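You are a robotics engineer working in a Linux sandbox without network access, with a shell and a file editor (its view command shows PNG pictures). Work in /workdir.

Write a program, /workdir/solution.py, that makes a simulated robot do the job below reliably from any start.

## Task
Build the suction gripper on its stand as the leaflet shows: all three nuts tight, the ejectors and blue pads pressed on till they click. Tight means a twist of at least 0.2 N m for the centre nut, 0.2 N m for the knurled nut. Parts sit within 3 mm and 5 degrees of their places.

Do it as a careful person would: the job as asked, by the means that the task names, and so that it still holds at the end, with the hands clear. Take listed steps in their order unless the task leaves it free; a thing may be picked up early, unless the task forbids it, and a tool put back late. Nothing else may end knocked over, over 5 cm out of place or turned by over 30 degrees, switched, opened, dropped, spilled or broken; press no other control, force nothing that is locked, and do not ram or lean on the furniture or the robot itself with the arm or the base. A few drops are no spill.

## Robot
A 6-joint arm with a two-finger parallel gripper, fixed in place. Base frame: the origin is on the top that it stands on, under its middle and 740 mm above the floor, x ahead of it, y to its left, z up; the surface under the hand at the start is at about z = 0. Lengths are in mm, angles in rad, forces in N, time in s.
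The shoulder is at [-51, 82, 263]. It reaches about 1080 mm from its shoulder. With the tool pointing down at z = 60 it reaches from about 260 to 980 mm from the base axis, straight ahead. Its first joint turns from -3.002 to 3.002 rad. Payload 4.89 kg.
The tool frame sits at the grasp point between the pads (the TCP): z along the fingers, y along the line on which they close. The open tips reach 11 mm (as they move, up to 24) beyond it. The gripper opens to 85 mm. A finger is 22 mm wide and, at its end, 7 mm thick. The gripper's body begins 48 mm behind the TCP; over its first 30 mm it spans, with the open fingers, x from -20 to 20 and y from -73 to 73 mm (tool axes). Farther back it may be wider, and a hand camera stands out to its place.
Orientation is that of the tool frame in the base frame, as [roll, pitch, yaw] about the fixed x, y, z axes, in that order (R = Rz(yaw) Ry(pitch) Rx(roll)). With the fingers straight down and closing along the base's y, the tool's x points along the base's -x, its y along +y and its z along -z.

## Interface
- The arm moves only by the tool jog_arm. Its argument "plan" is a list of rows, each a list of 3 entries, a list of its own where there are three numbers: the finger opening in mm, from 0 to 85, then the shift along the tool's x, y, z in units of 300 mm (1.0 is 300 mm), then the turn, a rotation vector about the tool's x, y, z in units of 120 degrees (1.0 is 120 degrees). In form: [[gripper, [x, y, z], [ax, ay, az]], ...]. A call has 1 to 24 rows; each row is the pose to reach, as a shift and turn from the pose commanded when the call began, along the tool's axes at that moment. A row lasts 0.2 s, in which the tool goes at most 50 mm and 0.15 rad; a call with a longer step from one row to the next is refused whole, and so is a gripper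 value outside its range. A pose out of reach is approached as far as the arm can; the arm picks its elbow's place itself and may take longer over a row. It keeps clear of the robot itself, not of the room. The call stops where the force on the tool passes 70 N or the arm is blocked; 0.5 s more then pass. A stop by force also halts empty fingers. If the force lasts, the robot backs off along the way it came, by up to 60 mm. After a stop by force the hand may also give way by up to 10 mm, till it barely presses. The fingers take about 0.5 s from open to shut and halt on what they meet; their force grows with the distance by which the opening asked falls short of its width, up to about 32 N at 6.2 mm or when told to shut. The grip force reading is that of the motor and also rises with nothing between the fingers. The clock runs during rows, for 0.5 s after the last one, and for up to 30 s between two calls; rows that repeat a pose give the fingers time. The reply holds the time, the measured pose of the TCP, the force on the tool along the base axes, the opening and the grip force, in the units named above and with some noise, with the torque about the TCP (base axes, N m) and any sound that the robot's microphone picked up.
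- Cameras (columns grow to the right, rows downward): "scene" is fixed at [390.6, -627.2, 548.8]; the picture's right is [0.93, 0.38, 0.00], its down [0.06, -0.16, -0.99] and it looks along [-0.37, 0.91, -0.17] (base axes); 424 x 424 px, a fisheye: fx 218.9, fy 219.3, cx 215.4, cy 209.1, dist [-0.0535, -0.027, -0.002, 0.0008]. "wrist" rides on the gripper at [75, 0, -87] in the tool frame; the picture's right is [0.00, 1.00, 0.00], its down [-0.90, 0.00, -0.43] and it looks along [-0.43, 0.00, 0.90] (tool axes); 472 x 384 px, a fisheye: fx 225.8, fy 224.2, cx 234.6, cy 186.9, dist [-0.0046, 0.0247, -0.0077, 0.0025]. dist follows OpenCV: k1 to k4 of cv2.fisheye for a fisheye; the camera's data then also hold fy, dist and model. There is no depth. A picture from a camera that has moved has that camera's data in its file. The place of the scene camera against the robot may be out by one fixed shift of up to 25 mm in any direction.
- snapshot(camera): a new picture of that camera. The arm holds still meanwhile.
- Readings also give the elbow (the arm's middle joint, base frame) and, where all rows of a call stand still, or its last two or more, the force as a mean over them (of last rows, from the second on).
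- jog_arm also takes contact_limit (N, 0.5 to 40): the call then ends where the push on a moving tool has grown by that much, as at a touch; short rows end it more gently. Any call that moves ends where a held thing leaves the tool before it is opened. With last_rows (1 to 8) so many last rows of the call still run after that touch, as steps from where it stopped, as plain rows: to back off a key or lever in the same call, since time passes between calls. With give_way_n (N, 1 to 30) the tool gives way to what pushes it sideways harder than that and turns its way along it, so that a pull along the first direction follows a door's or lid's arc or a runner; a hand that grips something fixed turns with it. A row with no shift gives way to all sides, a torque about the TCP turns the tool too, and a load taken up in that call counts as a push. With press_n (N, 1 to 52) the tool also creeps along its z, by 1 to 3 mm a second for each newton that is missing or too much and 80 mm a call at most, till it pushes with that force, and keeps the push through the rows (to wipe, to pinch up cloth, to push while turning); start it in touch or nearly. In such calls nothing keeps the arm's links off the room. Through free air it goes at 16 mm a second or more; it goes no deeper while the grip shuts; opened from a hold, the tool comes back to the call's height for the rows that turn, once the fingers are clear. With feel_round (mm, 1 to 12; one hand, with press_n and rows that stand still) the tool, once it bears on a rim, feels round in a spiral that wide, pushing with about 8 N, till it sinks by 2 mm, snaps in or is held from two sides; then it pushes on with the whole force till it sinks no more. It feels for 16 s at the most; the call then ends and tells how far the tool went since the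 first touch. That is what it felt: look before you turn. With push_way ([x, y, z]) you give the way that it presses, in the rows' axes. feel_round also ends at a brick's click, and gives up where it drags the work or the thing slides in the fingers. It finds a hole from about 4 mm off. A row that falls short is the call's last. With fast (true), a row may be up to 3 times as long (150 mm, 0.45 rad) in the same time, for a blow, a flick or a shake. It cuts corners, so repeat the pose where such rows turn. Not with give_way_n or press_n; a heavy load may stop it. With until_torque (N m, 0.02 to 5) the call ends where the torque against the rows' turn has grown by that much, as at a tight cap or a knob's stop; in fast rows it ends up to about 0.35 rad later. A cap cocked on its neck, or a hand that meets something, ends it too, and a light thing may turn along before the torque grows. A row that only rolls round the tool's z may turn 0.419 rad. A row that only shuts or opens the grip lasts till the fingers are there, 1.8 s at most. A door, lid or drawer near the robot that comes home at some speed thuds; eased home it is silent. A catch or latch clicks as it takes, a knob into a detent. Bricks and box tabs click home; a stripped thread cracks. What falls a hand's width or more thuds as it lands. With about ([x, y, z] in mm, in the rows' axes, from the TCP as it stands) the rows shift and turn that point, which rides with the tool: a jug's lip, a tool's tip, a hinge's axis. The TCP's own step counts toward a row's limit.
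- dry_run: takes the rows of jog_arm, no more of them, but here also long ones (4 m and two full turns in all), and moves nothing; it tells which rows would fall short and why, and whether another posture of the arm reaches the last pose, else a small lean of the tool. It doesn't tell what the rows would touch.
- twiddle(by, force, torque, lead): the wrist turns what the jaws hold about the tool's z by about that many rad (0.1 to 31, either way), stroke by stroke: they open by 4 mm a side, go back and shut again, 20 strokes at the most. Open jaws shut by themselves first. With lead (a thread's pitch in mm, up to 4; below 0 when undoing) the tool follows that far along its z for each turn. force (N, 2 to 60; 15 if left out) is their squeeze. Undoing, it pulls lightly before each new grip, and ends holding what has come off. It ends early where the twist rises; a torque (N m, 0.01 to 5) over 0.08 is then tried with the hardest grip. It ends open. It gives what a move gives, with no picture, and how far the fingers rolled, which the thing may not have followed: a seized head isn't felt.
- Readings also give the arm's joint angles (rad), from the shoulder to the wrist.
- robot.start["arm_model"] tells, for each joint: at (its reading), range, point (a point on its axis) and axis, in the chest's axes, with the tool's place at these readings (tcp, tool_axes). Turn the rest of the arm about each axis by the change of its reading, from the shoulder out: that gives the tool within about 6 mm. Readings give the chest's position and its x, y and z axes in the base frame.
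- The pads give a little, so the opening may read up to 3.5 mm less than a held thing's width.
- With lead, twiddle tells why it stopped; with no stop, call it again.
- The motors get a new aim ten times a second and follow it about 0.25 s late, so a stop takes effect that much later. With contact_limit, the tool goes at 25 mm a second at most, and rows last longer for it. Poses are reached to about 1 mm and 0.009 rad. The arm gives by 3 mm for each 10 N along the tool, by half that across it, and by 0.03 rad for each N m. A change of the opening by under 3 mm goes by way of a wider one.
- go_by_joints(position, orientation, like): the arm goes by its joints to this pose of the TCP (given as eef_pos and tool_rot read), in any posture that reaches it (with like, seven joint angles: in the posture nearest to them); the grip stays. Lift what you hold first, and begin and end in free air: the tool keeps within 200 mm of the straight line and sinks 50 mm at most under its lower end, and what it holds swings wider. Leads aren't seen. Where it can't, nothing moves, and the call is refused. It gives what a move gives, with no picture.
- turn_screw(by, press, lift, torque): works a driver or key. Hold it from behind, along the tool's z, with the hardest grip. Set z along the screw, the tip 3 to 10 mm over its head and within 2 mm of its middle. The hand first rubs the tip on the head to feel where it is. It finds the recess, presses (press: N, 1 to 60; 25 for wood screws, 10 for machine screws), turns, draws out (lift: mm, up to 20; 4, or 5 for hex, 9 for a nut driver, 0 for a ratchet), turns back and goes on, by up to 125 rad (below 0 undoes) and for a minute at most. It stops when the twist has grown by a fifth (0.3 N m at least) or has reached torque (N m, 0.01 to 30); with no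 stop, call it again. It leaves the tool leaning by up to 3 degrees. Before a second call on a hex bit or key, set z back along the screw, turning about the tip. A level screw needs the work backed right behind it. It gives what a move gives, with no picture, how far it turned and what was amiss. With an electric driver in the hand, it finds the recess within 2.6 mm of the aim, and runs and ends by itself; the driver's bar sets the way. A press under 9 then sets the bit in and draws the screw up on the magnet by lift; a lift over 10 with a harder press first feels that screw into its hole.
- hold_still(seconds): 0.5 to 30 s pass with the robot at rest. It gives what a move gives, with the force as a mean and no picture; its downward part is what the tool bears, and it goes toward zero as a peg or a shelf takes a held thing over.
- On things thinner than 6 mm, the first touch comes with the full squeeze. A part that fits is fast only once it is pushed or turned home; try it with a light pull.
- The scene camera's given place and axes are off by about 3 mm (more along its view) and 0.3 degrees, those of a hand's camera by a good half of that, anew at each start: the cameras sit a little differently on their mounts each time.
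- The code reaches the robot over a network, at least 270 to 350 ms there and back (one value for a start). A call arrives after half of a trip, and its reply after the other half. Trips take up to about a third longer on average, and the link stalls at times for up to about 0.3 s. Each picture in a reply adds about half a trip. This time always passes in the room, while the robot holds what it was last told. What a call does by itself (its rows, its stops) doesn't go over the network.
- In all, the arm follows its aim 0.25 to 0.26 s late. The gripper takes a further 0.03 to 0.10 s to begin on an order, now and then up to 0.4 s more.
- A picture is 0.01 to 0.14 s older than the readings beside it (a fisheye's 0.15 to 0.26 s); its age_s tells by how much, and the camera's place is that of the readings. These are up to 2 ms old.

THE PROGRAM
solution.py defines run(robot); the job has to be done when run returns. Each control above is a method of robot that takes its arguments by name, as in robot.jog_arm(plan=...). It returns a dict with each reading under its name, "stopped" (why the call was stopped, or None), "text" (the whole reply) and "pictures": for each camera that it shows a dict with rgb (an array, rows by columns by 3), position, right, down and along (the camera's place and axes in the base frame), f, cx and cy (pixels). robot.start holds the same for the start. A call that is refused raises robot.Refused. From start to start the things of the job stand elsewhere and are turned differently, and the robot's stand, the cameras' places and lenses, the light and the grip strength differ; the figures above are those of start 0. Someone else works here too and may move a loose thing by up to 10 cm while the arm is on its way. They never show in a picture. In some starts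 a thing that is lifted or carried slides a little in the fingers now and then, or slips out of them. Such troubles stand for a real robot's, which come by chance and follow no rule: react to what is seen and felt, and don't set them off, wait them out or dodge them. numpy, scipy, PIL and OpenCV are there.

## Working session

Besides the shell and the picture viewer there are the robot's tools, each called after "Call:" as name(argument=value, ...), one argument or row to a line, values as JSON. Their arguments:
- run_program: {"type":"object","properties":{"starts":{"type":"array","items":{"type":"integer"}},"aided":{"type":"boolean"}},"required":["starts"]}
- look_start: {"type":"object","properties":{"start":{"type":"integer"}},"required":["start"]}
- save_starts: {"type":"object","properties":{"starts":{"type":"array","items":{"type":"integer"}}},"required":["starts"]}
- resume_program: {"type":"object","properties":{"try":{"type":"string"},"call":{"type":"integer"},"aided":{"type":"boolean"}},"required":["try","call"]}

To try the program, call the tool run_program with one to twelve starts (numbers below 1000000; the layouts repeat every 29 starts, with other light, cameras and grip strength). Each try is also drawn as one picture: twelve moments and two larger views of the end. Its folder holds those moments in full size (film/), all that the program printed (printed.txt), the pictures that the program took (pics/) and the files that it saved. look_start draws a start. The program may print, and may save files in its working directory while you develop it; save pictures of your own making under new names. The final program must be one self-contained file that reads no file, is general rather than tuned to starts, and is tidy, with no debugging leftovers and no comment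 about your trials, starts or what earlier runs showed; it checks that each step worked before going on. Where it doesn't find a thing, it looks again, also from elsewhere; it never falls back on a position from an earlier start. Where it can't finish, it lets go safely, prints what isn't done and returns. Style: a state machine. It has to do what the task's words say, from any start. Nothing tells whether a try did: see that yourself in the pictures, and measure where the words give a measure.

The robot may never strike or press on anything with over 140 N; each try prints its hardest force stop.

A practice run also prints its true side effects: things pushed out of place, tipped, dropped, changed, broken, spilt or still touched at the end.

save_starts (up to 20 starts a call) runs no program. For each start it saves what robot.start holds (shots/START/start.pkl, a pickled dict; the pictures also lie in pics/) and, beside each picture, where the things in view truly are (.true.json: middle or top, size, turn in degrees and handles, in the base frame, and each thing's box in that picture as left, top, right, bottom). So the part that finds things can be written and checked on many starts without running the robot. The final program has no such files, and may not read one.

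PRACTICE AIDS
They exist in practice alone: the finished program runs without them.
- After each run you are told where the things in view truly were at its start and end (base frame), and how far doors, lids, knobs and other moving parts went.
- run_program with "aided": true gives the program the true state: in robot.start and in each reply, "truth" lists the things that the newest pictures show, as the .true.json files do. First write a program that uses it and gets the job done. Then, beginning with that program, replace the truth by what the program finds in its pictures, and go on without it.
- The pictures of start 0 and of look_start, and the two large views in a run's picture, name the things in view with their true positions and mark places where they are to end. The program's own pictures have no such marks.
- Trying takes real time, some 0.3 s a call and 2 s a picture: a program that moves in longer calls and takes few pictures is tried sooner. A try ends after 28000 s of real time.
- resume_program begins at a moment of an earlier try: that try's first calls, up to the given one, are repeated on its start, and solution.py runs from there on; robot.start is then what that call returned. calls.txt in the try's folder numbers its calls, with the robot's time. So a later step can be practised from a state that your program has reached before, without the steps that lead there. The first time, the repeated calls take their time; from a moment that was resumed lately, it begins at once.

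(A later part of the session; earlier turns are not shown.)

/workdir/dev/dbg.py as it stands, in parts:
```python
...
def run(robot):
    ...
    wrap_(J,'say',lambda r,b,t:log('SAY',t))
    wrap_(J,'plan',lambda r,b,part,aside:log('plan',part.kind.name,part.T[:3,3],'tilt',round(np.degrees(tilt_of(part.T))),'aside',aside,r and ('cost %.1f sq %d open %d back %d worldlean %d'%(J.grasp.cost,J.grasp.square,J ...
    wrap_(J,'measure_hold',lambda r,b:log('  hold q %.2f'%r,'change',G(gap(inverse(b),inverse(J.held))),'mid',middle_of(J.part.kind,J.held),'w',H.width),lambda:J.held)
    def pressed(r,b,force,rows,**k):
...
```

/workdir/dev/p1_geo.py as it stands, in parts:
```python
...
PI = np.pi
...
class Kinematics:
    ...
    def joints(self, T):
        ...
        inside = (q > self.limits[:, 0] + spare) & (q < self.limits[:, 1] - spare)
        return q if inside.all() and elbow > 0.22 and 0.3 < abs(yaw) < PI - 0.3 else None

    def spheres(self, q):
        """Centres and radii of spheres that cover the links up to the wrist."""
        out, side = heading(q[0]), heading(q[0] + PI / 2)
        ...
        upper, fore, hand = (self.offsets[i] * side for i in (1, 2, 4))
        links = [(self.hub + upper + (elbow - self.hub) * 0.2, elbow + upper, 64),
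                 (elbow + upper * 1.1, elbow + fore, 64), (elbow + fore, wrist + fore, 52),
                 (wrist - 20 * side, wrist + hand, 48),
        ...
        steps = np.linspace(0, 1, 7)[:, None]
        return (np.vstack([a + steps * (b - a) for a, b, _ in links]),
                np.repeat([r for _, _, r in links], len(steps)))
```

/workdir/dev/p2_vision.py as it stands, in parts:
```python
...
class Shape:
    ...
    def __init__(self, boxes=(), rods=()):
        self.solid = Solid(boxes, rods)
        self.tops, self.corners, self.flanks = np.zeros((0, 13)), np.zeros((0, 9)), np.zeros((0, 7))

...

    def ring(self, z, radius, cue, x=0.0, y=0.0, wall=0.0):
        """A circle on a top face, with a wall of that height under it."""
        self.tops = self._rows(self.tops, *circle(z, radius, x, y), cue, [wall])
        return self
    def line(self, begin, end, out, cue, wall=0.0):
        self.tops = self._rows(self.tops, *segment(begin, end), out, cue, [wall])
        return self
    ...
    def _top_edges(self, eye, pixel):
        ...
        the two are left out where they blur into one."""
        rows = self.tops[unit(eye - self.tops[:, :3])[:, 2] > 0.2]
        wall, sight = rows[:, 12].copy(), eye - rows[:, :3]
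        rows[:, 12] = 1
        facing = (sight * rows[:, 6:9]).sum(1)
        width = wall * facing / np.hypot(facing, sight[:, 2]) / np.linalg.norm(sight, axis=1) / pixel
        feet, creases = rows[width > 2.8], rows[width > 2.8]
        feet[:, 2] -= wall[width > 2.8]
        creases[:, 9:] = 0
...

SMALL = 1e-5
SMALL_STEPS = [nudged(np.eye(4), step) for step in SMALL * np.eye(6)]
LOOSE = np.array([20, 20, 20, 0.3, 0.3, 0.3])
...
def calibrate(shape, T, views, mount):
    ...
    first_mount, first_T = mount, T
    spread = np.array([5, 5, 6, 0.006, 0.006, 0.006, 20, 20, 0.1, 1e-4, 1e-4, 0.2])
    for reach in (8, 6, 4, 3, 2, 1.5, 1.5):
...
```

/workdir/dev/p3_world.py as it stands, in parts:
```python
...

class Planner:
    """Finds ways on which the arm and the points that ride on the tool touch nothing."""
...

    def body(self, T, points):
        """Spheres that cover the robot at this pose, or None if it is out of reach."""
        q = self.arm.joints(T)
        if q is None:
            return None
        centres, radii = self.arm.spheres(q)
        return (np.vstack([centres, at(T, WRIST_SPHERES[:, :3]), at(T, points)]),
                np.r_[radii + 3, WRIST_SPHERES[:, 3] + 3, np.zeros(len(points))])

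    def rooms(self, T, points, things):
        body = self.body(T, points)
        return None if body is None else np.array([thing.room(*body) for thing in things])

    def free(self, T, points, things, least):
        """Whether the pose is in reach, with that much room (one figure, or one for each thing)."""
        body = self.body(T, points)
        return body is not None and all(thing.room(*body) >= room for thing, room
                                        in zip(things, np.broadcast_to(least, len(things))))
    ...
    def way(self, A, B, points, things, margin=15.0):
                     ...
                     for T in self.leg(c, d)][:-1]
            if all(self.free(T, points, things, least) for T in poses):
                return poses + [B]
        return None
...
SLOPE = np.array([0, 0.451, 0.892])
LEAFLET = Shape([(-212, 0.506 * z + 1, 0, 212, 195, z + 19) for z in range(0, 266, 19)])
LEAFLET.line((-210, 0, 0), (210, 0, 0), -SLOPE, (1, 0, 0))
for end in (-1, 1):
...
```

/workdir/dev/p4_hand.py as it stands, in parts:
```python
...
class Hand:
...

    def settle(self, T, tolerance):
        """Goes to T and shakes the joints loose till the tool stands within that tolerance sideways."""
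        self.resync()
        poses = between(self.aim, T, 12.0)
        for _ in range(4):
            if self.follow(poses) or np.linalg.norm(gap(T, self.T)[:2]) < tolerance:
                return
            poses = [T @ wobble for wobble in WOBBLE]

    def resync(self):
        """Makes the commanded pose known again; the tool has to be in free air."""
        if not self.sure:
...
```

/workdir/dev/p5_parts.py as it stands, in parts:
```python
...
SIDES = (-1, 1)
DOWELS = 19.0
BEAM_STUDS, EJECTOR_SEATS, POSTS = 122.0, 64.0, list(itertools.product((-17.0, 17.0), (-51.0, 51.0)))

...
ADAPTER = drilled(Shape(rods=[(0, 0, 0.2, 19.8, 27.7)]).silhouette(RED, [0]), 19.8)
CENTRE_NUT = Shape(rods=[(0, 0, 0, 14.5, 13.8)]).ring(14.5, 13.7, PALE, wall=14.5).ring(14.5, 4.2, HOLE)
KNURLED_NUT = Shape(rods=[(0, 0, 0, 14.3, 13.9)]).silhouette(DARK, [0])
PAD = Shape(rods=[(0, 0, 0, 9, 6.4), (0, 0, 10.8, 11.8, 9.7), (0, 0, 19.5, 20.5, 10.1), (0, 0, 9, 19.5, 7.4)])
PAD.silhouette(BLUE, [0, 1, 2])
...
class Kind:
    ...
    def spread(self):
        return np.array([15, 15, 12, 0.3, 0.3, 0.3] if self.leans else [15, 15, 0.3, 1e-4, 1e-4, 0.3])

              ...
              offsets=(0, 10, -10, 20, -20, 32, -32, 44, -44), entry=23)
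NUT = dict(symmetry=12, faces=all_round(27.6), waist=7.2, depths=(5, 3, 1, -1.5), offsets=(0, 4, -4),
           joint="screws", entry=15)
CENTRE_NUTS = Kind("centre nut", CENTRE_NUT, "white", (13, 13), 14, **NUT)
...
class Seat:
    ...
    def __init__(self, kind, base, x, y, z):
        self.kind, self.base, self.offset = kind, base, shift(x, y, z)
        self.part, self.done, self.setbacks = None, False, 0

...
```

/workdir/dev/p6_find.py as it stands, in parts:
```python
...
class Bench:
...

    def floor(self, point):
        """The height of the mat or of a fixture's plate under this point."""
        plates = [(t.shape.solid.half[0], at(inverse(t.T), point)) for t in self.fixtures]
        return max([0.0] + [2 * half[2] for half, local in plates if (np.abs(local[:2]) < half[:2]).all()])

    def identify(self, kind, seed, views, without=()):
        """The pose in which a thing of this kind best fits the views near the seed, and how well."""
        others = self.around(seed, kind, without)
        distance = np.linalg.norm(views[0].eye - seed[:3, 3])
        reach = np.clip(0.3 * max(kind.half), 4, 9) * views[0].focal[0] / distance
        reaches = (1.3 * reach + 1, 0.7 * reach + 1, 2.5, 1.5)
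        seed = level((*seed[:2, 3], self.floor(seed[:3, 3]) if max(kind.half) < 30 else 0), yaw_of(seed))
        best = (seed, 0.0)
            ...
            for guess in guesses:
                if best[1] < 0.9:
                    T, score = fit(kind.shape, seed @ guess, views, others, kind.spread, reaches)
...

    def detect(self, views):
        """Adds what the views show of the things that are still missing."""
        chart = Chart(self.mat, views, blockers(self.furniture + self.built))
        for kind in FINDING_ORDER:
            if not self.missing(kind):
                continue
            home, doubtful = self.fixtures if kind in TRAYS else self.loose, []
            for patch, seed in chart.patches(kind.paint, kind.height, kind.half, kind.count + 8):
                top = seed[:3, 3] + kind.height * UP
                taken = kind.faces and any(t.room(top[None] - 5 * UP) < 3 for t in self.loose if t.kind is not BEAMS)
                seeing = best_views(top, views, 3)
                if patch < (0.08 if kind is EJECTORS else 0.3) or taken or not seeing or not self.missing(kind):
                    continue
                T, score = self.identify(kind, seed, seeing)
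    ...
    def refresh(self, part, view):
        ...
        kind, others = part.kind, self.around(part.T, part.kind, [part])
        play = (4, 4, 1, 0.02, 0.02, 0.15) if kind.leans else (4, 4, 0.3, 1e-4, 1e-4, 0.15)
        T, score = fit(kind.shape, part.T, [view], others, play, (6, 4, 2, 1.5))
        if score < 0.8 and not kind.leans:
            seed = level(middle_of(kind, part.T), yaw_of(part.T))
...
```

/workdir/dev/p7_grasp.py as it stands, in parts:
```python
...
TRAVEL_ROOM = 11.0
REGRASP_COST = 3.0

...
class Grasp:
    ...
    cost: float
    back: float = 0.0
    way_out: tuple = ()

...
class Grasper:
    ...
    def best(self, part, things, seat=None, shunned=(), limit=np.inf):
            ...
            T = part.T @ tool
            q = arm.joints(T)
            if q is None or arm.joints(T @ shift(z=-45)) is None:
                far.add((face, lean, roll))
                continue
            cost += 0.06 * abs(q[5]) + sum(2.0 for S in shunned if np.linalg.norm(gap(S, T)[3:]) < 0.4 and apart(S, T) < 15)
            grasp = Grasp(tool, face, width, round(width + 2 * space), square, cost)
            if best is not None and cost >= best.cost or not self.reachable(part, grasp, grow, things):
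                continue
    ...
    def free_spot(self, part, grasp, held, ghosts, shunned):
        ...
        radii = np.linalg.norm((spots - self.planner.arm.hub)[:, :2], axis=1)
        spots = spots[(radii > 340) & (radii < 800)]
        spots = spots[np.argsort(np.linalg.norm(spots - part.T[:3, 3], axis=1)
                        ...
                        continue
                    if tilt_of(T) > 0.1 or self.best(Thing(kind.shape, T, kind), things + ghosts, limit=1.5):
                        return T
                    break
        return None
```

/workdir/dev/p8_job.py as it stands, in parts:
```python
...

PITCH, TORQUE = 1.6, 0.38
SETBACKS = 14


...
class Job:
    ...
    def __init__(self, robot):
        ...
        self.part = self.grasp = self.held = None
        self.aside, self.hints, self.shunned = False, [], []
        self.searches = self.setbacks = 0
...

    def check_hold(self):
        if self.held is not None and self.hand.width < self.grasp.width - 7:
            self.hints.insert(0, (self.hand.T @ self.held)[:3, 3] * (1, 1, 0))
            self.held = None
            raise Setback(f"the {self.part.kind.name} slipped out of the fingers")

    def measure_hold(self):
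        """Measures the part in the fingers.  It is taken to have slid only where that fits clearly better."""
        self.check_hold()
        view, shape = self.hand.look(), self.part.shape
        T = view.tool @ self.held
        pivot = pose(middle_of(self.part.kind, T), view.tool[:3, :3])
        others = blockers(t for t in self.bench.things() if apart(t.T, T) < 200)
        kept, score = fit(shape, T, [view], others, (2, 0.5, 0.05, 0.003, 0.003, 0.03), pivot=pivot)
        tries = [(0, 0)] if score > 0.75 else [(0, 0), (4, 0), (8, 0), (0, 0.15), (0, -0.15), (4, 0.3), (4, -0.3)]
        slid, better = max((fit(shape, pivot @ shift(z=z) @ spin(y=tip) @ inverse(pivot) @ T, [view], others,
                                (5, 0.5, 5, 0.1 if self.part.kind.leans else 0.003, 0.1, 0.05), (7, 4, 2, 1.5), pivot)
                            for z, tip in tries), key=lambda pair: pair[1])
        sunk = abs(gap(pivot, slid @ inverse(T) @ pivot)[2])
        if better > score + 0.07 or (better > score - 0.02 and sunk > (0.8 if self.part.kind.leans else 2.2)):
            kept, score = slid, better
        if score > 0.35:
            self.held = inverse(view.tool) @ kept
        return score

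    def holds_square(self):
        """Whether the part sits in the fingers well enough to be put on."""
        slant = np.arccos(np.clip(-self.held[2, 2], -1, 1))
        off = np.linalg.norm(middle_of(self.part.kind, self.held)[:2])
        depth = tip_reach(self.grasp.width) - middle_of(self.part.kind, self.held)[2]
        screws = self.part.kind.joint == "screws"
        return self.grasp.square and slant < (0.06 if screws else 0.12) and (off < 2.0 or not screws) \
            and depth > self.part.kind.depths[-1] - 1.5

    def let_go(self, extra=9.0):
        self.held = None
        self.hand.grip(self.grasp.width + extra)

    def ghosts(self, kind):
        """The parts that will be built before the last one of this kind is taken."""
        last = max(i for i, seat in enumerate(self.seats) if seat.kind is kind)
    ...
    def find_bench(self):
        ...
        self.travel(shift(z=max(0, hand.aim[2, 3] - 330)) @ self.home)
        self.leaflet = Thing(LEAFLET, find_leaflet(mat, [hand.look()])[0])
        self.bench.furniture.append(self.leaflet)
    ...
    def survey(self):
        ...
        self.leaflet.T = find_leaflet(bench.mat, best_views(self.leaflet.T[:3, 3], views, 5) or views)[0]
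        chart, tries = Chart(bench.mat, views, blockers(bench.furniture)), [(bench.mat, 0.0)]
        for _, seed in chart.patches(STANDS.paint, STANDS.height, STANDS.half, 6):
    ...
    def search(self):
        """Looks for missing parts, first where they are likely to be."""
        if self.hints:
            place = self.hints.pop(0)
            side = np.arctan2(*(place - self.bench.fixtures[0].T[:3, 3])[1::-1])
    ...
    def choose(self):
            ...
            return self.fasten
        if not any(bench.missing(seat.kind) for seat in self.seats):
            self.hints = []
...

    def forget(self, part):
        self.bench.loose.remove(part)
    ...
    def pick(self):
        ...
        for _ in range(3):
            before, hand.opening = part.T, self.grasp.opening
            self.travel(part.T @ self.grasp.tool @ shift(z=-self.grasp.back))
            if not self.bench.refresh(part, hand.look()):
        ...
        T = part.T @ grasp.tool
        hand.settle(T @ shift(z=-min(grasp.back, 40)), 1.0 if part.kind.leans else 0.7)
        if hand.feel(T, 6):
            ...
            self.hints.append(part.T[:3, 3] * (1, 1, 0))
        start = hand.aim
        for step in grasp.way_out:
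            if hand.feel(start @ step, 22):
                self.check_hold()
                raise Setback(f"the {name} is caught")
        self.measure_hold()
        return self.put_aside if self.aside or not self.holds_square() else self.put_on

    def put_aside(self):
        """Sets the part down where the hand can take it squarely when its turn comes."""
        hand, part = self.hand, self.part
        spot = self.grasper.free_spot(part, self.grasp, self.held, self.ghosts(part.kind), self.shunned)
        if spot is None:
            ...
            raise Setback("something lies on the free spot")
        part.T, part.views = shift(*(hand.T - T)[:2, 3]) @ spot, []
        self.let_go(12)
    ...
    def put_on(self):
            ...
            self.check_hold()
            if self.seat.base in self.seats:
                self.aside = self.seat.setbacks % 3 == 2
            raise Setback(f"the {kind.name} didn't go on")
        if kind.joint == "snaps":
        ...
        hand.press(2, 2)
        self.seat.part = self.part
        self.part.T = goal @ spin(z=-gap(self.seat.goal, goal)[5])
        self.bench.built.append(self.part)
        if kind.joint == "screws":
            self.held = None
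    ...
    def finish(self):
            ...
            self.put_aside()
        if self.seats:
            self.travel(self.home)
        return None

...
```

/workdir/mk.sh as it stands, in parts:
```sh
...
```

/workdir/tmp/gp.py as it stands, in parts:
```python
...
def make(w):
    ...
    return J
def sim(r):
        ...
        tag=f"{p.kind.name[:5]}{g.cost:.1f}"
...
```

```bash
cd /workdir && cat > tmp/ed.py <<'EOF'
import glob
def sub(n,a,b):
    f=glob.glob(f'/workdir/dev/p{n}_*.py')[0] if isinstance(n,int) else n
    s=open(f).read(); assert s.count(a)==1,(f,a[:80],s.count(a)); open(f,'w').write(s.replace(a,b))
def span(n,a,z,b):
    f=glob.glob(f'/workdir/dev/p{n}_*.py')[0]
    s=open(f).read(); assert s.count(a)==1,(f,a,s.count(a)); i=s.index(a); j=s.index(z,i+1) if z else len(s); open(f,'w').write(s[:i]+b+s[j:])
EOF
python3 - <<'EOF'
exec(open('tmp/ed.py').read())
# ---- kinematics / self collision
sub(1,"elbow > 0.22 and","0.22 < elbow < 2.72 and")
sub(1,'''        """Centres and radii of spheres that cover the links up to the wrist."""''','''        """Centres and radii of seven spheres for each link: the pedestal, the shoulder,
        the upper arm, the elbow, the forearm and the two of the wrist."""''')
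sub(1,'''        links = [(self.hub + upper + (elbow - self.hub) * 0.2, elbow + upper, 64),
''','''        links = [(self.hub - 160 * UP, self.hub + 20 * UP, 64), (self.hub, self.hub + upper, 64),
                 (self.hub + upper + (elbow - self.hub) * 0.2, elbow + upper, 64),
''')
sub(1,'''        return (np.vstack([a + steps * (b - a) for a, b, _ in links]),
                np.repeat([r for _, _, r in links], len(steps)))
''','''        return np.array([np.c_[a + steps * (b - a), np.full(7, radius)] for a, b, radius in links])
''')
span(3,"    def body(self, T, points):","    def rooms(",'''    def body(self, T, points):
        """Centres and radii of spheres that cover the robot at this pose,
        or None if it is out of reach or brings the robot too near to itself."""
        q = self.arm.joints(T)
        if q is None:
            return None
        links = self.arm.spheres(q)
        trunk, forearm, wrist = links[:3].reshape(-1, 4), links[4], links[5:].reshape(-1, 4)
        head = np.c_[at(T, WRIST_SPHERES[:, :3]), WRIST_SPHERES[:, 3]]
        load = np.c_[at(T, points), np.zeros(len(points))]
        hand = np.vstack([head, load[::len(load) // 120 + 1]])
        if spacing(hand, trunk) < 28 or spacing(wrist, trunk) < 15 or spacing(hand, forearm) < 24:
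            return None
        spheres = np.vstack([np.vstack([*links[2:], head]) + (0, 0, 0, 3), load])
        return spheres[:, :3], spheres[:, 3]

''')
sub(3,'''class Planner:''','''def spacing(spheres, others):
    return (np.linalg.norm(spheres[:, None, :3] - others[:, :3], axis=2) - spheres[:, 3:] - others[:, 3]).min()


class Planner:''')
sub(3,"for T in poses):\n                return poses + [B]","for T in poses[2 * (begin is None):]):\n                return poses + [B]")
sub(3,'''LEAFLET = Shape([(-212, 0.506 * z + 1, 0, 212, 195, z + 19) for z in range(0, 266, 19)])
''','''LEAFLET, LEAFLET_ZONE = (Shape([(-half, 0.506 * z + 1, 0, half, 195, z + 19) for z in range(0, 266, 19)])
                         for half in (212, 320))
''')
# ---- shapes with undersides
sub(2,"np.zeros((0, 13)), np.zeros((0, 9))","np.zeros((0, 14)), np.zeros((0, 9))")
sub(2,'''    def ring(self, z, radius, cue, x=0.0, y=0.0, wall=0.0):
        """A circle on a top face, with a wall of that height under it."""
        self.tops = self._rows(self.tops, *circle(z, radius, x, y), cue, [wall])''','''    def ring(self, z, radius, cue, x=0.0, y=0.0, wall=0.0, face=1):
        """A circle on a top face (or, at -1, a bottom face), with a wall of that height behind it."""
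        self.tops = self._rows(self.tops, *circle(z, radius, x, y), cue, [wall, face])''')
sub(2,"out, cue, [wall])","out, cue, [wall, 1])")
sub(2,'''        rows = self.tops[unit(eye - self.tops[:, :3])[:, 2] > 0.2]
        wall, sight = rows[:, 12].copy(), eye - rows[:, :3]
        rows[:, 12] = 1
''','''        rows = self.tops[unit(eye - self.tops[:, :3])[:, 2] * self.tops[:, 13] > 0.2]
        (wall, face), sight = rows[:, 12:].T, eye - rows[:, :3]
        rows = np.c_[rows[:, :12], np.ones(len(rows))]
''')
sub(2,"feet[:, 2] -= wall[width > 2.8]","feet[:, 2] -= (wall * face)[width > 2.8]")
sub(2,"[5, 5, 6, 0.006, 0.006, 0.006, 20, 20, 0.1, 1e-4, 1e-4, 0.2]","[5, 5, 6, 0.006, 0.006, 0.006, 20, 20, FIXED, FIXED, FIXED, 0.2]")
sub(2,"SMALL = 1e-5\n","SMALL = FIXED = 1e-5\n")
span(5,"CENTRE_NUT = Shape(","PAD = Shape",'''NUT_RODS = [(0, 0, 5.2, 14, 13.8), (0, 0, 0, 5.2, 7.8)]
CENTRE_NUT = Shape(rods=NUT_RODS).ring(14, 13.7, ANY).ring(14, 4.2, ANY).flank(6, 13, 13.8, ANY)
CENTRE_NUT.ring(5.2, 13.7, ANY, face=-1).ring(0, 4.2, HOLE, face=-1).ring(0, 7.8, ANY, wall=5.2, face=-1)
KNURLED_NUT = Shape(rods=NUT_RODS).silhouette(DARK, [0, 1])
''')
sub(5,'''NUT = dict(symmetry=12, faces=all_round(27.6), waist=7.2, depths=(5, 3, 1, -1.5), offsets=(0, 4, -4),
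           joint="screws", entry=15)''','''NUT = dict(odd=lying(14, 0, roll=PI) + lying(9.6, 13.8, roll=PI / 2, turns=10), symmetry=12, faces=all_round(27.6),
           waist=9.6, depths=(6.5, 4.5, 2.5, 0.5, -1.5), offsets=(0, 4, -4), joint="screws", entry=15)''')
sub(5,"[15, 15, 0.3, 1e-4, 1e-4, 0.3]","[15, 15, FIXED, FIXED, FIXED, 0.3]")
sub(6,"(4, 4, 0.3, 1e-4, 1e-4, 0.15)","(4, 4, FIXED, FIXED, FIXED, 0.15)")
# ---- decks
span(6,"    def floor(self, point):","    def identify(",'''    def floor(self, point):
        """The height of what lies under this point: the mat, a fixture's plate or a built part."""
        heights = [0.0]
        for thing in self.fixtures + [t for t in self.built if t.kind.leans or t.kind is ADAPTERS]:
            half, local = thing.shape.solid.half[0], at(inverse(thing.T), point)
            if (np.abs(local[:2]) < half[:2]).all() and local[2] > -15:
                heights.append(thing.T[2, 3] + 2 * half[2])
        return max(heights)

''')
sub(6,"self.floor(seed[:3, 3]) if max(kind.half) < 30 else 0)","self.floor(seed[:3, 3]) if max(kind.half) < 30 else seed[2, 3])")
span(6,"    def detect(self, views):","            home, doubtful",'''    def detect(self, views):
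        """Adds what the views show of the things that are still missing, on the mat or on the assembly."""
        self.scan(Chart(self.mat, views, blockers(self.furniture + self.built)), views)
        if any(t.kind.leans for t in self.built):
            self.scan(Chart(shift(z=DECK) @ self.mat, views, blockers(self.furniture)), views)

    def scan(self, chart, views):
        for kind in FINDING_ORDER:
            if not self.missing(kind):
                continue
''')
sub(6,"kind.count + 8):\n","kind.count + 12):\n")
sub(6,'''                seeing = best_views(top, views, 3)
                if patch < (0.08 if kind is EJECTORS else 0.3) or taken or not seeing or not self.missing(kind):
''','''                seeing, afloat = best_views(top, views, 3), self.floor(top) < seed[2, 3] - 15
                if patch < (0.08 if kind is EJECTORS else 0.3) or taken or afloat or not seeing or not self.missing(kind):
''')
sub(5,"DOWELS = 19.0\n","DOWELS, DECK = 19.0, 86.0\n")
# ---- hand
span(4,"    def settle(self, T, tolerance):","    def resync",'''    def settle(self, T, tolerance):
        """Goes to T and shakes the joints loose till the tool stands within that tolerance sideways."""
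        self.resync()
        poses = between(self.aim, T, 12.0)
        for shaken in range(3):
            stop, off = self.follow(poses), gap(T, self.T)[:2]
            if stop or np.linalg.norm(off) < tolerance:
                return
            poses = [T @ shift(*-0.8 * off * shaken) @ wobble for wobble in WOBBLE]

''')
# ---- grasps
sub(7,"    back: float = 0.0\n","    flipped: bool\n    back: float = 0.0\n")
sub(7,"square, cost)\n            if best","square, cost, arm.flipped)\n            if best")
sub(7,'''            q = arm.joints(T)
            if q is None or arm.joints(T @ shift(z=-45)) is None:
''','''            q = arm.joints(T)
            if q is None or not self.planner.free(T @ shift(z=-45), np.zeros((0, 3)), things, -8) \\
                    or not self.planner.free(T, np.zeros((0, 3)), things, -12):
''')
sub(7,'''                    if tilt_of(T) > 0.1 or self.best(Thing(kind.shape, T, kind), things + ghosts, limit=1.5):
                        return T
''','''                    with self.planner.arm.posture(False):
                        if self.best(Thing(kind.shape, T, kind), things + ghosts, limit=1.5 + 4.5 * (tilt_of(T) > 0.1)):
                            return T
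''')
sub(7,"spots = spots[(radii > 340) & (radii < 800)]","spots = spots[(radii > 340) & (radii < (560 if self.planner.arm.flipped else 800))]")
# ---- job
sub(8,"PITCH, TORQUE = 1.6, 0.38\nSETBACKS = 14\n","PITCH, TORQUE = 1.25, 0.38\nSETBACKS, MOVES = 14, 24\n")
sub(5,"self.part, self.done, self.setbacks = None, False, 0","self.part, self.done, self.setbacks, self.moves = None, False, 0, 0")
span(8,"    def check_hold(self):","    def holds_square",'''    def check_hold(self):
        hand = self.hand
        if self.held is not None and (hand.width < self.grasp.width - 7 or "left the tool" in (hand.reply["stopped"] or "")):
            T, self.held = hand.T @ self.held, None
            hand.grip(self.grasp.opening)
            if self.part.kind is self.seat.kind and np.linalg.norm(gap(self.seat.goal, T)[:2]) < 12:
                self.mark_seated()
            else:
                self.hints.insert(0, T[:3, 3] * (1, 1, 0))
            raise Setback(f"the {self.part.kind.name} slipped out of the fingers")

    def mark_seated(self):
        self.seat.part, self.part.T = self.part, self.seat.goal
        self.bench.built.append(self.part)

    def measure_hold(self, lifted=True):
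        """Measures the part in the fingers.  One picture can't tell a small part's depth from its
        side shift: till it is lifted the depth is known, and from then on it is taken to slide down."""
        self.check_hold()
        view, kind = self.hand.look(), self.part.kind
        T = view.tool @ self.held
        pivot = pose(middle_of(kind, T), view.tool[:3, :3])
        others = blockers(t for t in self.bench.things() if apart(t.T, T) < 200)

        def best_fit(play, guesses):
            starts = (pivot @ shift(z=z) @ spin(y=tip) @ inverse(pivot) @ T for z, tip in guesses)
            fits = (fit(kind.shape, start, [view], others, play, (6, 4, 2, 1.5), pivot) for start in starts)
            return max(fits, key=lambda pair: pair[1])

        play = (FIXED, 0.5, 5, FIXED, FIXED, 0.03) if lifted else (3, 0.5, FIXED, FIXED, FIXED, 0.03)
        found, score = best_fit(play, [(0, 0)])
        if score < 0.8 or kind.leans:
            guesses = [(0, 0)] if score > 0.8 else itertools.product((0, 4, 8), (0, 0.15, -0.15, 0.4, -0.4))
            other, better = best_fit((5, 0.5, 5, 0.1 if kind.leans else FIXED, 0.1, 0.05), guesses)
            if better > score + (-0.02 if kind.leans else 0.15):
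                found, score = other, better
        if score > 0.35:
            self.held = inverse(view.tool) @ found
        return view, score

''')
sub(8,"        self.leaflet = Thing(LEAFLET, find_leaflet","        self.leaflet = Thing(LEAFLET_ZONE, find_leaflet")
sub(8,"        chart, tries = Chart(","        self.leaflet.shape = LEAFLET\n        chart, tries = Chart(")
sub(8,'''        if self.hints:
            place = self.hints.pop(0)''','''        self.take_posture(False)
        if self.hints:
            place = self.hints.pop(0)''')
span(8,"        if not any(bench.missing(seat.kind) for seat in self.seats):","    def forget(",'''        if not any(bench.missing(kind) for kind in FINDING_ORDER):
            self.hints = []
        parts = sorted((t for t in bench.loose if t.kind is self.seat.kind), key=lambda t: apart(t.T, self.seat.T))
        if self.hints or not parts:
            return self.search
        self.seat.moves += 1
        if self.seat.moves > MOVES:
            return self.finish
        early = (t for t in bench.loose if self.seat.kind.joint == "rests" and self.would_be_covered(t))
        if any(self.plan(t, True) for t in early) or any(self.plan(t, False) for t in parts) \\
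                or any(self.plan(other, True) for t in parts for other in self.in_the_way_of(t)):
            return self.pick
        self.forget(parts[0])
        raise Setback(f"the {self.seat.kind.name} can't be grasped")

    def would_be_covered(self, part):
        """Whether what is built before its turn would be in the way of the hand."""
        ghosts = self.ghosts(part.kind)
        if not any(ghost.room(at(shift(z=75 - part.T[2, 3]) @ part.T, part.shape.skin), 45) < 0
                   for ghost in ghosts if ghost.kind.leans):
            return False
        with self.arm.posture(False):
            return self.grasper.best(part, self.bench.obstacles(self.bench.loose) + ghosts, limit=2.2) is None

    def in_the_way_of(self, part):
        """The loose parts that keep the hand from this one."""
        grasp = self.best_grasp(part, self.bench.obstacles(self.bench.loose), None)
        if grasp is None:
            return []
        with self.arm.posture(grasp.flipped):
            points = np.vstack([gripper_points(grasp.opening), at(inverse(grasp.tool), part.shape.skin)])
            others = [t for t in self.bench.loose if t is not part]
            rooms = self.planner.rooms(part.T @ grasp.tool, points, others)
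        return [] if rooms is None else [others[i] for i in np.argsort(rooms)[:3]]

    def best_grasp(self, part, things, seat):
        """The best grasp with either posture of the wrist; near the base it may take the flipped one."""
        with self.arm.posture(False):
            grasp = self.grasper.best(part, things, seat, self.shunned)
        if np.linalg.norm((part.T[:3, 3] - self.arm.hub)[:2]) > 420:
            return grasp
        with self.arm.posture(True):
            limit = np.inf if grasp is None else grasp.cost - FLIP_COST - REGRASP_COST * (seat is not None)
            return self.grasper.best(part, things, None, self.shunned, limit) or grasp

    def plan(self, part, aside):
        """Settles on a grasp of the part; unless it goes straight on, there has to be a spot for it."""
        for _ in range(4):
            grasp = self.best_grasp(part, self.bench.obstacles([part]), None if aside else self.seat)
            if grasp is None:
                break
            grasp.square &= not (aside or grasp.flipped)
            with self.arm.posture(grasp.flipped):
                if grasp.square or self.free_spot(part, grasp, inverse(grasp.tool)) is not None:
                    self.part, self.grasp, self.aside = part, grasp, aside
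                    return True
            self.shunned.append(part.T @ grasp.tool)
        return False

    def free_spot(self, part, grasp, held):
        return self.grasper.free_spot(part, grasp, held, self.ghosts(part.kind), self.bad_spots)

''')
sub(7,"REGRASP_COST = 3.0","REGRASP_COST, FLIP_COST = 3.0, 0.7")
sub(8,"self.aside, self.hints, self.shunned = False, [], []","self.aside, self.hints, self.shunned, self.bad_spots = False, [], [], []")
sub(8,'''            before, hand.opening = part.T, self.grasp.opening
''','''            self.take_posture(self.grasp.flipped)
            before, hand.opening = part.T, self.grasp.opening
''')
sub(8,"1.0 if part.kind.leans else 0.7)","1.2)")
sub(8,'''        start = hand.aim
        for step in grasp.way_out:
            if hand.feel(start @ step, 22):
                self.check_hold()
                raise Setback(f"the {name} is caught")
        self.measure_hold()
        return self.put_aside if self.aside or not self.holds_square() else self.put_on
''','''        self.measure_hold(lifted=False)
        start = hand.aim
        for step in grasp.way_out:
            if hand.feel(start @ step, 22):
                self.check_hold()
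                raise Setback(f"the {name} is caught")
        return self.put_on if self.holds_square() else self.put_aside
''')
span(8,"        spot = self.grasper.free_spot(part, self.grasp, self.held,","        part.T, part.views = shift",'''        spot = self.free_spot(part, self.grasp, self.held)
        back = spot is None
        spot = part.T if back else spot
        self.grasp.square = False
        self.travel(shift(z=40) @ spot @ inverse(self.held))
        view, _ = self.measure_hold()
        ground = at(spot, part.shape.skin) * (1, 1, 0)
        ground = ground[view.sees(ground, [(part.shape.solid, view.tool @ self.held)] + blockers(self.bench.things()))]
        if not back and len(ground) > 10 and is_green(view.colours(ground)).mean() < 0.75:
            self.bad_spots.append(spot)
            raise Setback("the spot isn't bare")
        T = spot @ inverse(self.held)
        hand.line(shift(z=20) @ T, 12)
        touched = hand.feel(shift(z=-5) @ T, 3 + 2 * part.kind.leans)
        self.check_hold()
        if touched and hand.T[2, 3] - T[2, 3] > 7 and not back:
            self.bad_spots.append(spot)
            hand.line(shift(z=45) @ T, 12)
            raise Setback("something lies on the spot")
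''')
sub(8,'''        self.seat.part = self.part
        self.part.T = goal @ spin(z=-gap(self.seat.goal, goal)[5])
        self.bench.built.append(self.part)
''','''        self.mark_seated()
''')
sub(8,'''            if self.seat.base in self.seats:
                self.aside = self.seat.setbacks % 3 == 2
''','''            self.grasp.square = self.seat.setbacks % 3 != 2
''')
sub(8,'''        self.measure_hold()
        return self.put_aside if self.aside or not self.holds_square() else self.put_on

    def finish''','''        self.measure_hold()
        return self.put_on if self.holds_square() else self.put_aside

    def finish''')
sub(8,'''        if self.seats:
            self.travel(self.home)''','''        if self.seats:
            self.take_posture(False)
            self.travel(self.home)''')
f='dev/dbg.py'
sub(f,"log('  hold q %.2f'%r,","log('  hold q %.2f'%r[1],")
sub(f,"lambda r,b:log('  hold","lambda r,b,**k:log('  hold"); sub(f,"lambda:J.held)","lambda **k:J.held)")
sub(f,"'cost %.1f sq %d open %d back %d worldlean %d'%(J.grasp.cost,J.grasp.square,","'cost %.1f sq %d flip %d open %d back %d worldlean %d'%(J.grasp.cost,J.grasp.square,J.grasp.flipped,")
f='tmp/gp.py'
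sub(f,"J.shunned=[];","J.shunned=[];J.bad_spots=[];")
sub(f,"        rows+=go(T@shift(z=-g.back)","""        if g.flipped!=J.arm.flipped:
            H.follow=lambda way:setattr(H,'aim',way[-1]); H.swing=lambda T,j:(setattr(H,'aim',T),H.reply.update({'joint angles':[0,0,0,0,0,-1 if g.flipped else 1,0]}))
            try: J.take_posture(g.flipped); out.append('FLIP' if g.flipped else 'unflip')
            except Setback as e: out.append(str(e).upper()); J.arm.flipped=g.flipped
        rows+=go(T@shift(z=-g.back)""")
sub(f,"J.grasper.free_spot(p,g,J.held,J.ghosts(p.kind),[])","J.free_spot(p,g,J.held)")
sub(f,"if time.process_time()-t>6","if time.process_time()-t>25")
EOF
./mk.sh dev/dbg.py; cat > tmp/t1.py <<'EOF'
exec(open('/workdir/tmp/lib.py').read())
d=load('017_start12'); V=d['V']; e=load('017_start27')
b=Bench(d['mat']); b.fixtures=[]
def show(kind,P,vs):
    for v in vs:
        r=[]
        for g in (kind.usual,kind.odd[:1],kind.odd[1:]):
            r.append(max(fit(kind.shape,level(P,0)@x,[v],(),kind.spread,(8,5,2.5,1.5))[1] for x in g))
        print(kind.name,v.t,round(unit(v.eye-P)[2],2),int(np.linalg.norm(v.eye-P)),np.round(r,2))
show(KNURLED_NUTS,np.array([387,232.5,0]),[V[90]]); show(KNURLED_NUTS,np.array([391.6,243,0]),[V[95]])
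show(KNURLED_NUTS,np.array([433,142,0]),best_views(np.array([433,142,0.]),V[:19],3))
show(KNURLED_NUTS,np.array([433,-104,0]),best_views(np.array([433,-104,0.]),V[:19],2))
show(CENTRE_NUTS,np.array([639,175,0]),best_views(np.array([639,175,0.]),V[:19],3)); show(CENTRE_NUTS,np.array([631.7,167.6,0]),[V[73]])
print('upside down'); P=np.array([326,317,0.]); show(CENTRE_NUTS,P,best_views(P,e['V'][-18:],6))
S=[T for n,T in V[76].things if n=='stand'][0]; G=S@shift(z=82)
for i in (76,77,78):
    T,q=max((fit(CENTRE_NUT,G@shift(z=z),[V[i]],[(STAND.solid,S)],(0.4,0.4,6,FIXED,FIXED,FIXED),(4,2,1.5),G) for z in (0,4,8,12)),key=lambda p:p[1]); print(gap(G,T)[:3],q)
EOF
python3 tmp/t1.py
```

```text
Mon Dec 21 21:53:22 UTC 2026
knurled nut 740.8 0.92 190 [0.96 0.73 0.53]
knurled nut 769.1 0.91 177 [0.99 0.75 0.51]
knurled nut 80.1 0.94 260 [0.96 0.73 0.59]
knurled nut 86.7 0.84 254 [1.   0.95 0.68]
knurled nut 30.1 0.97 321 [1.   1.   0.68]
knurled nut 62.9 0.92 344 [1.   1.   0.69]
knurled nut 60.3 0.88 357 [1.   1.   0.73]
centre nut 90.5 0.94 226 [1.   0.66 0.44]
centre nut 84.0 0.98 250 [1.   0.77 0.24]
centre nut 86.7 0.87 245 [0.97 0.67 0.47]
centre nut 465.6 0.91 176 [0.99 0.37 0.49]
upside down
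centre nut 861.8 0.92 184 [0.46 0.83 0.5 ]
centre nut 849.0 0.85 221 [0.81 0.85 0.63]
centre nut 868.9 0.88 278 [0.74 0.84 0.68]
centre nut 864.7 0.88 279 [0.88 0.91 0.62]
centre nut 792.4 0.88 279 [0.85 0.81 0.51]
centre nut 802.1 1.0 315 [0.97 0.81 0.24]
[ 0.38 -0.41  6.7 ] 0.9553855581930534
[-0.37 -0.39  4.65] 0.6930954486584462
[-0.19 -1.19 -0.72] 0.7391304347826086
```

```bash
cd /workdir && python3 - <<'EOF'
exec(open('tmp/ed.py').read())
sub(6,"if score < 0.8 and not kind.leans:","if score < 0.93 and not kind.leans:")
sub(6,"if best[1] < 0.9:","if best[1] < 0.93:")
EOF
./mk.sh dev/dbg.py && (OMP_NUM_THREADS=1 nohup python3 tmp/gp.py 0 2 4 6 15 19 20 21 22 24 25 > tmp/gp.out 2>&1 &)
```

```text
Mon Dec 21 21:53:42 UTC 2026
```

Call:
run_program(
  starts=[27,12,9],
)

```text
start 27: the program ran to its end; ended at 1641 s after 616 calls; force stops 0; side effects: none; picture: runs/019_start27/film.png
truly, at the start (base frame, mm): flange adapter middle [174.0, 374.0, 10.0], turned 161.0 degrees; cross beam middle [444.0, 414.0, 33.0], turned -78.0 degrees; pad plate middle [298.0, 340.0, 21.0], turned -75.0 degrees; pad plate middle [463.0, 184.0, 21.0], turned 92.0 degrees; centre nut middle [397.0, 365.0, 7.0], turned -45.0 degrees; knurled nut middle [367.0, 175.0, 7.0], turned 58.0 degrees; knurled nut middle [336.0, 102.0, 7.0], turned -33.0 degrees; vacuum ejector middle [367.0, 471.0, 18.0], turned 96.0 degrees; vacuum ejector middle [391.0, 745.0, 18.0], turned -126.0 degrees; suction pad middle [388.0, 672.0, 10.0], turned -91.0 degrees; suction pad middle [297.0, 718.0, 18.0], turned -89.0 degrees; suction pad middle [445.0, 722.0, 10.0], turned 145.0 degrees; suction pad middle [487.0, 810.0, 10.0], turned -162.0 degrees; suction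 pad middle [172.0, 543.0, 10.0], turned 89.0 degrees; suction pad middle [363.0, 583.0, 10.0], turned -107.0 degrees
truly, at the end (base frame, mm): flange adapter middle [274.0, 500.0, 60.0], turned 90.0 degrees; cross beam middle [274.0, 500.0, 87.0], turned -90.0 degrees; pad plate middle [273.0, 622.0, 103.0], turned -90.0 degrees; pad plate middle [274.0, 378.0, 103.0], turned 90.0 degrees; centre nut middle [274.0, 500.0, 89.0], turned 159.0 degrees; knurled nut middle [274.0, 378.0, 97.0], turned -71.0 degrees; knurled nut middle [273.0, 622.0, 97.0], turned -149.0 degrees; vacuum ejector middle [274.0, 436.0, 100.0], turned 89.0 degrees; vacuum ejector middle [274.0, 564.0, 100.0], turned -89.0 degrees; suction pad middle [222.0, 604.0, 127.0], turned 122.0 degrees; suction pad middle [223.0, 361.0, 127.0], turned -50.0 degrees; suction pad middle [324.0, 605.0, 128.0], turned 32.0 degrees; suction pad middle [223.0, 395.0, 126.0], turned 122.0 degrees; suction pad middle [324.0, 639.0, 126.0], turned 176.0 degrees; suction pad middle [222.0, 639.0, 127.0], turned -132.0 degrees; suction pad middle [324.0, 361.0, 127.0], turned 58.0 degrees
   88.6 s  found 17 of 17 parts
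  142.5 s  put the pad plate aside
  173.8 s  put the pad aside
  208.5 s  the flange adapter is on
  236.3 s  the cross beam is on
  259.2 s  put the centre nut aside
  470.5 s  the centre nut is on
  499.2 s  the pad plate is on
  521.2 s  put_on: the pad plate slipped out of the fingers
  534.5 s  pick: the pad plate isn't where it was
  569.9 s  the pad plate is on
  780.5 s  the knurled nut is on
  810.1 s  put the knurled nut aside
  836.9 s  put_on: the knurled nut slipped out of the fingers
  958.3 s  put the knurled nut aside
 1165.3 s  the knurled nut is on
 1203.6 s  the ejector is on
 1234.3 s  the ejector is on
 1262.0 s  the pad is on
 1293.9 s  put the pad aside
 1324.6 s  the pad is on
 1351.1 s  the pad is on
 1384.7 s  put the pad aside
 1422.8 s  the pad is on
 1462.2 s  the pad is on
 1490.3 s  put the pad aside
 1520.1 s  the pad is on
 1549.4 s  the pad is on
 1602.4 s  put the pad aside
 1636.5 s  the pad is on
the gripper is built

start 12: the program ran to its end; ended at 1655 s after 570 calls; force stops 0; side effects: none; picture: runs/019_start12/film.png
truly, at the start (base frame, mm): flange adapter middle [307.0, -185.0, 10.0], turned 20.0 degrees; cross beam middle [669.0, 109.0, 33.0], turned 45.0 degrees; pad plate middle [388.0, 191.0, 21.0], turned 134.0 degrees; pad plate middle [449.0, 23.0, 23.0], turned 122.0 degrees; centre nut middle [639.0, 175.0, 7.0], turned 64.0 degrees; knurled nut middle [433.0, 142.0, 7.0], turned -72.0 degrees; knurled nut middle [433.0, -104.0, 7.0], turned -33.0 degrees; vacuum ejector middle [825.0, 349.0, 18.0], turned 79.0 degrees; vacuum ejector middle [903.0, 406.0, 18.0], turned 70.0 degrees; suction pad middle [537.0, 91.0, 10.0], turned -149.0 degrees; suction pad middle [908.0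, 479.0, 10.0], turned -163.0 degrees; suction pad middle [894.0, 320.0, 10.0], turned -71.0 degrees; suction pad middle [783.0, 315.0, 10.0], turned 146.0 degrees; suction pad middle [478.0, 310.0, 10.0], turned 113.0 degrees; suction pad middle [831.0, 206.0, 10.0], turned 132.0 degrees; suction pad middle [566.0, 377.0, 10.0], turned 119.0 degrees
truly, at the end (base frame, mm): flange adapter middle [549.0, 229.0, 60.0], turned 44.0 degrees; cross beam middle [548.0, 229.0, 87.0], turned 45.0 degrees; pad plate middle [634.0, 316.0, 103.0], turned 45.0 degrees; pad plate middle [462.0, 143.0, 103.0], turned 45.0 degrees; centre nut middle [549.0, 229.0, 89.0], turned 35.0 degrees; knurled nut middle [462.0, 143.0, 97.0], turned -40.0 degrees; knurled nut middle [635.0, 316.0, 97.0], turned -4.0 degrees; vacuum ejector middle [625.0, 194.0, 9.0], turned -44.0 degrees; vacuum ejector middle [503.0, 184.0, 100.0], turned 45.0 degrees; suction pad middle [551.0, 82.0, 10.0], turned -144.0 degrees; suction pad middle [908.0, 479.0, 10.0], turned -163.0 degrees; suction pad middle [894.0, 320.0, 10.0], turned -71.0 degrees; suction pad middle [760.0, 290.0, 10.0], turned 151.0 degrees; suction pad middle [478.0, 310.0, 10.0], turned 113.0 degrees; suction pad middle [831.0, 206.0, 10.0], turned 132.0 degrees; suction pad middle [593.0, 125.0, 10.0], turned -128.0 degrees
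   78.5 s  found 17 of 17 parts
  116.0 s  put the pad plate aside
  153.2 s  put the pad aside
  183.0 s  put the pad aside
  207.2 s  put the pad aside
  230.3 s  put the knurled nut aside
  270.4 s  the flange adapter is on
  304.9 s  the cross beam is on
  524.8 s  the centre nut is on
  557.6 s  the pad plate is on
  585.5 s  the pad plate is on
  795.8 s  the knurled nut is on
 1004.2 s  the knurled nut is on
 1024.8 s  put_on: the ejector slipped out of the fingers
 1064.7 s  put_on: the ejector slipped out of the fingers
 1077.3 s  fasten: the ejector isn't in its seat
 1117.2 s  put the ejector aside
 1157.1 s  the ejector is on
 1640.7 s  the ejector is nowhere to be seen
not done: ejector, pad, pad, pad, pad, pad, pad, pad, pad

start 9: the program ran to its end; ended at 1310 s after 336 calls; force stops 0; side effects: none; picture: runs/019_start9/film.png
truly, at the start (base frame, mm): flange adapter middle [487.0, 33.0, 10.0], turned 141.0 degrees; cross beam middle [668.0, 110.0, 33.0], turned 45.0 degrees; pad plate middle [411.0, -40.0, 23.0], turned 98.0 degrees; pad plate middle [484.0, 161.0, 28.0], turned 153.0 degrees; centre nut middle [540.0, 106.0, 7.0], turned -141.0 degrees; knurled nut middle [297.0, -219.0, 7.0], turned -42.0 degrees; knurled nut middle [434.0, 180.0, 7.0], turned -60.0 degrees; vacuum ejector middle [658.0, 12.0, 18.0], turned -12.0 degrees; vacuum ejector middle [899.0, 374.0, 18.0], turned -170.0 degrees; suction pad middle [552.0, 499.0, 10.0], turned 53.0 degrees; suction pad middle [673.0, 260.0, 10.0], turned 80.0 degrees; suction pad middle [615.0, 389.0, 10.0], turned 88.0 degrees; suction pad middle [594.0, 438.0, 10.0], turned 156.0 degrees; suction pad middle [753.0, 287.0, 10.0], turned -164.0 degrees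; suction pad middle [749.0, 424.0, 18.0], turned -34.0 degrees; suction pad middle [588.0, 249.0, 20.0], turned -149.0 degrees
truly, at the end (base frame, mm): flange adapter middle [548.0, 230.0, 60.0], turned -135.0 degrees; cross beam middle [548.0, 230.0, 87.0], turned 45.0 degrees; pad plate middle [461.0, 143.0, 103.0], turned 45.0 degrees; pad plate middle [634.0, 316.0, 103.0], turned 45.0 degrees; centre nut middle [548.0, 230.0, 89.0], turned -176.0 degrees; knurled nut middle [462.0, 143.0, 97.0], turned -158.0 degrees; vacuum ejector middle [658.0, 12.0, 18.0], turned -12.0 degrees; vacuum ejector middle [899.0, 374.0, 18.0], turned -170.0 degrees; suction pad middle [552.0, 499.0, 10.0], turned 53.0 degrees; suction pad middle [480.0, 327.0, 10.0], turned 92.0 degrees; suction pad middle [636.0, 481.0, 10.0], turned 82.0 degrees; suction pad middle [753.0, 287.0, 10.0], turned -164.0 degrees; suction pad middle [749.0, 424.0, 18.0], turned -34.0 degrees; suction pad middle [440.0, 284.0, 10.0], turned -107.0 degrees; suction pad middle [741.0, 484.0, 18.0], turned 24.0 degrees; leaflet middle [296.0, 375.0, 132.0], turned 33.0 degrees
   85.2 s  found 17 of 17 parts
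  136.0 s  put the pad plate aside
  165.0 s  put the pad aside
  190.3 s  put the pad aside
  222.1 s  put the pad aside
  242.7 s  put_aside: the knurled nut slipped out of the fingers
  286.3 s  the flange adapter is on
  316.1 s  the cross beam is on
  524.8 s  the centre nut is on
  530.5 s  pick: the pad plate isn't where it was
  570.3 s  the pad plate is on
  605.7 s  the pad plate is on
  609.9 s  pick: the knurled nut isn't where it was
  702.4 s  pick: the fingers didn't close on the knurled nut
  720.2 s  pick: the knurled nut isn't where it was
  987.3 s  the knurled nut is on
  987.3 s  choose: the knurled nut can't be grasped
 1050.7 s  pick: there is no free way
 1072.1 s  pick: there is no free way
 1091.9 s  pick: there is no free way
 1114.4 s  pick: there is no free way
 1139.2 s  pick: there is no free way
 1158.2 s  pick: there is no free way
 1176.7 s  pick: there is no free way
 1195.6 s  pick: there is no free way
 1213.6 s  pick: there is no free way
 1233.1 s  pick: there is no free way
 1246.4 s  pick: there is no free way
 1265.2 s  pick: there is no free way
 1280.9 s  pick: there is no free way
 1296.3 s  pick: there is no free way
not done: knurled nut, ejector, ejector, pad, pad, pad, pad, pad, pad, pad, pad
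```

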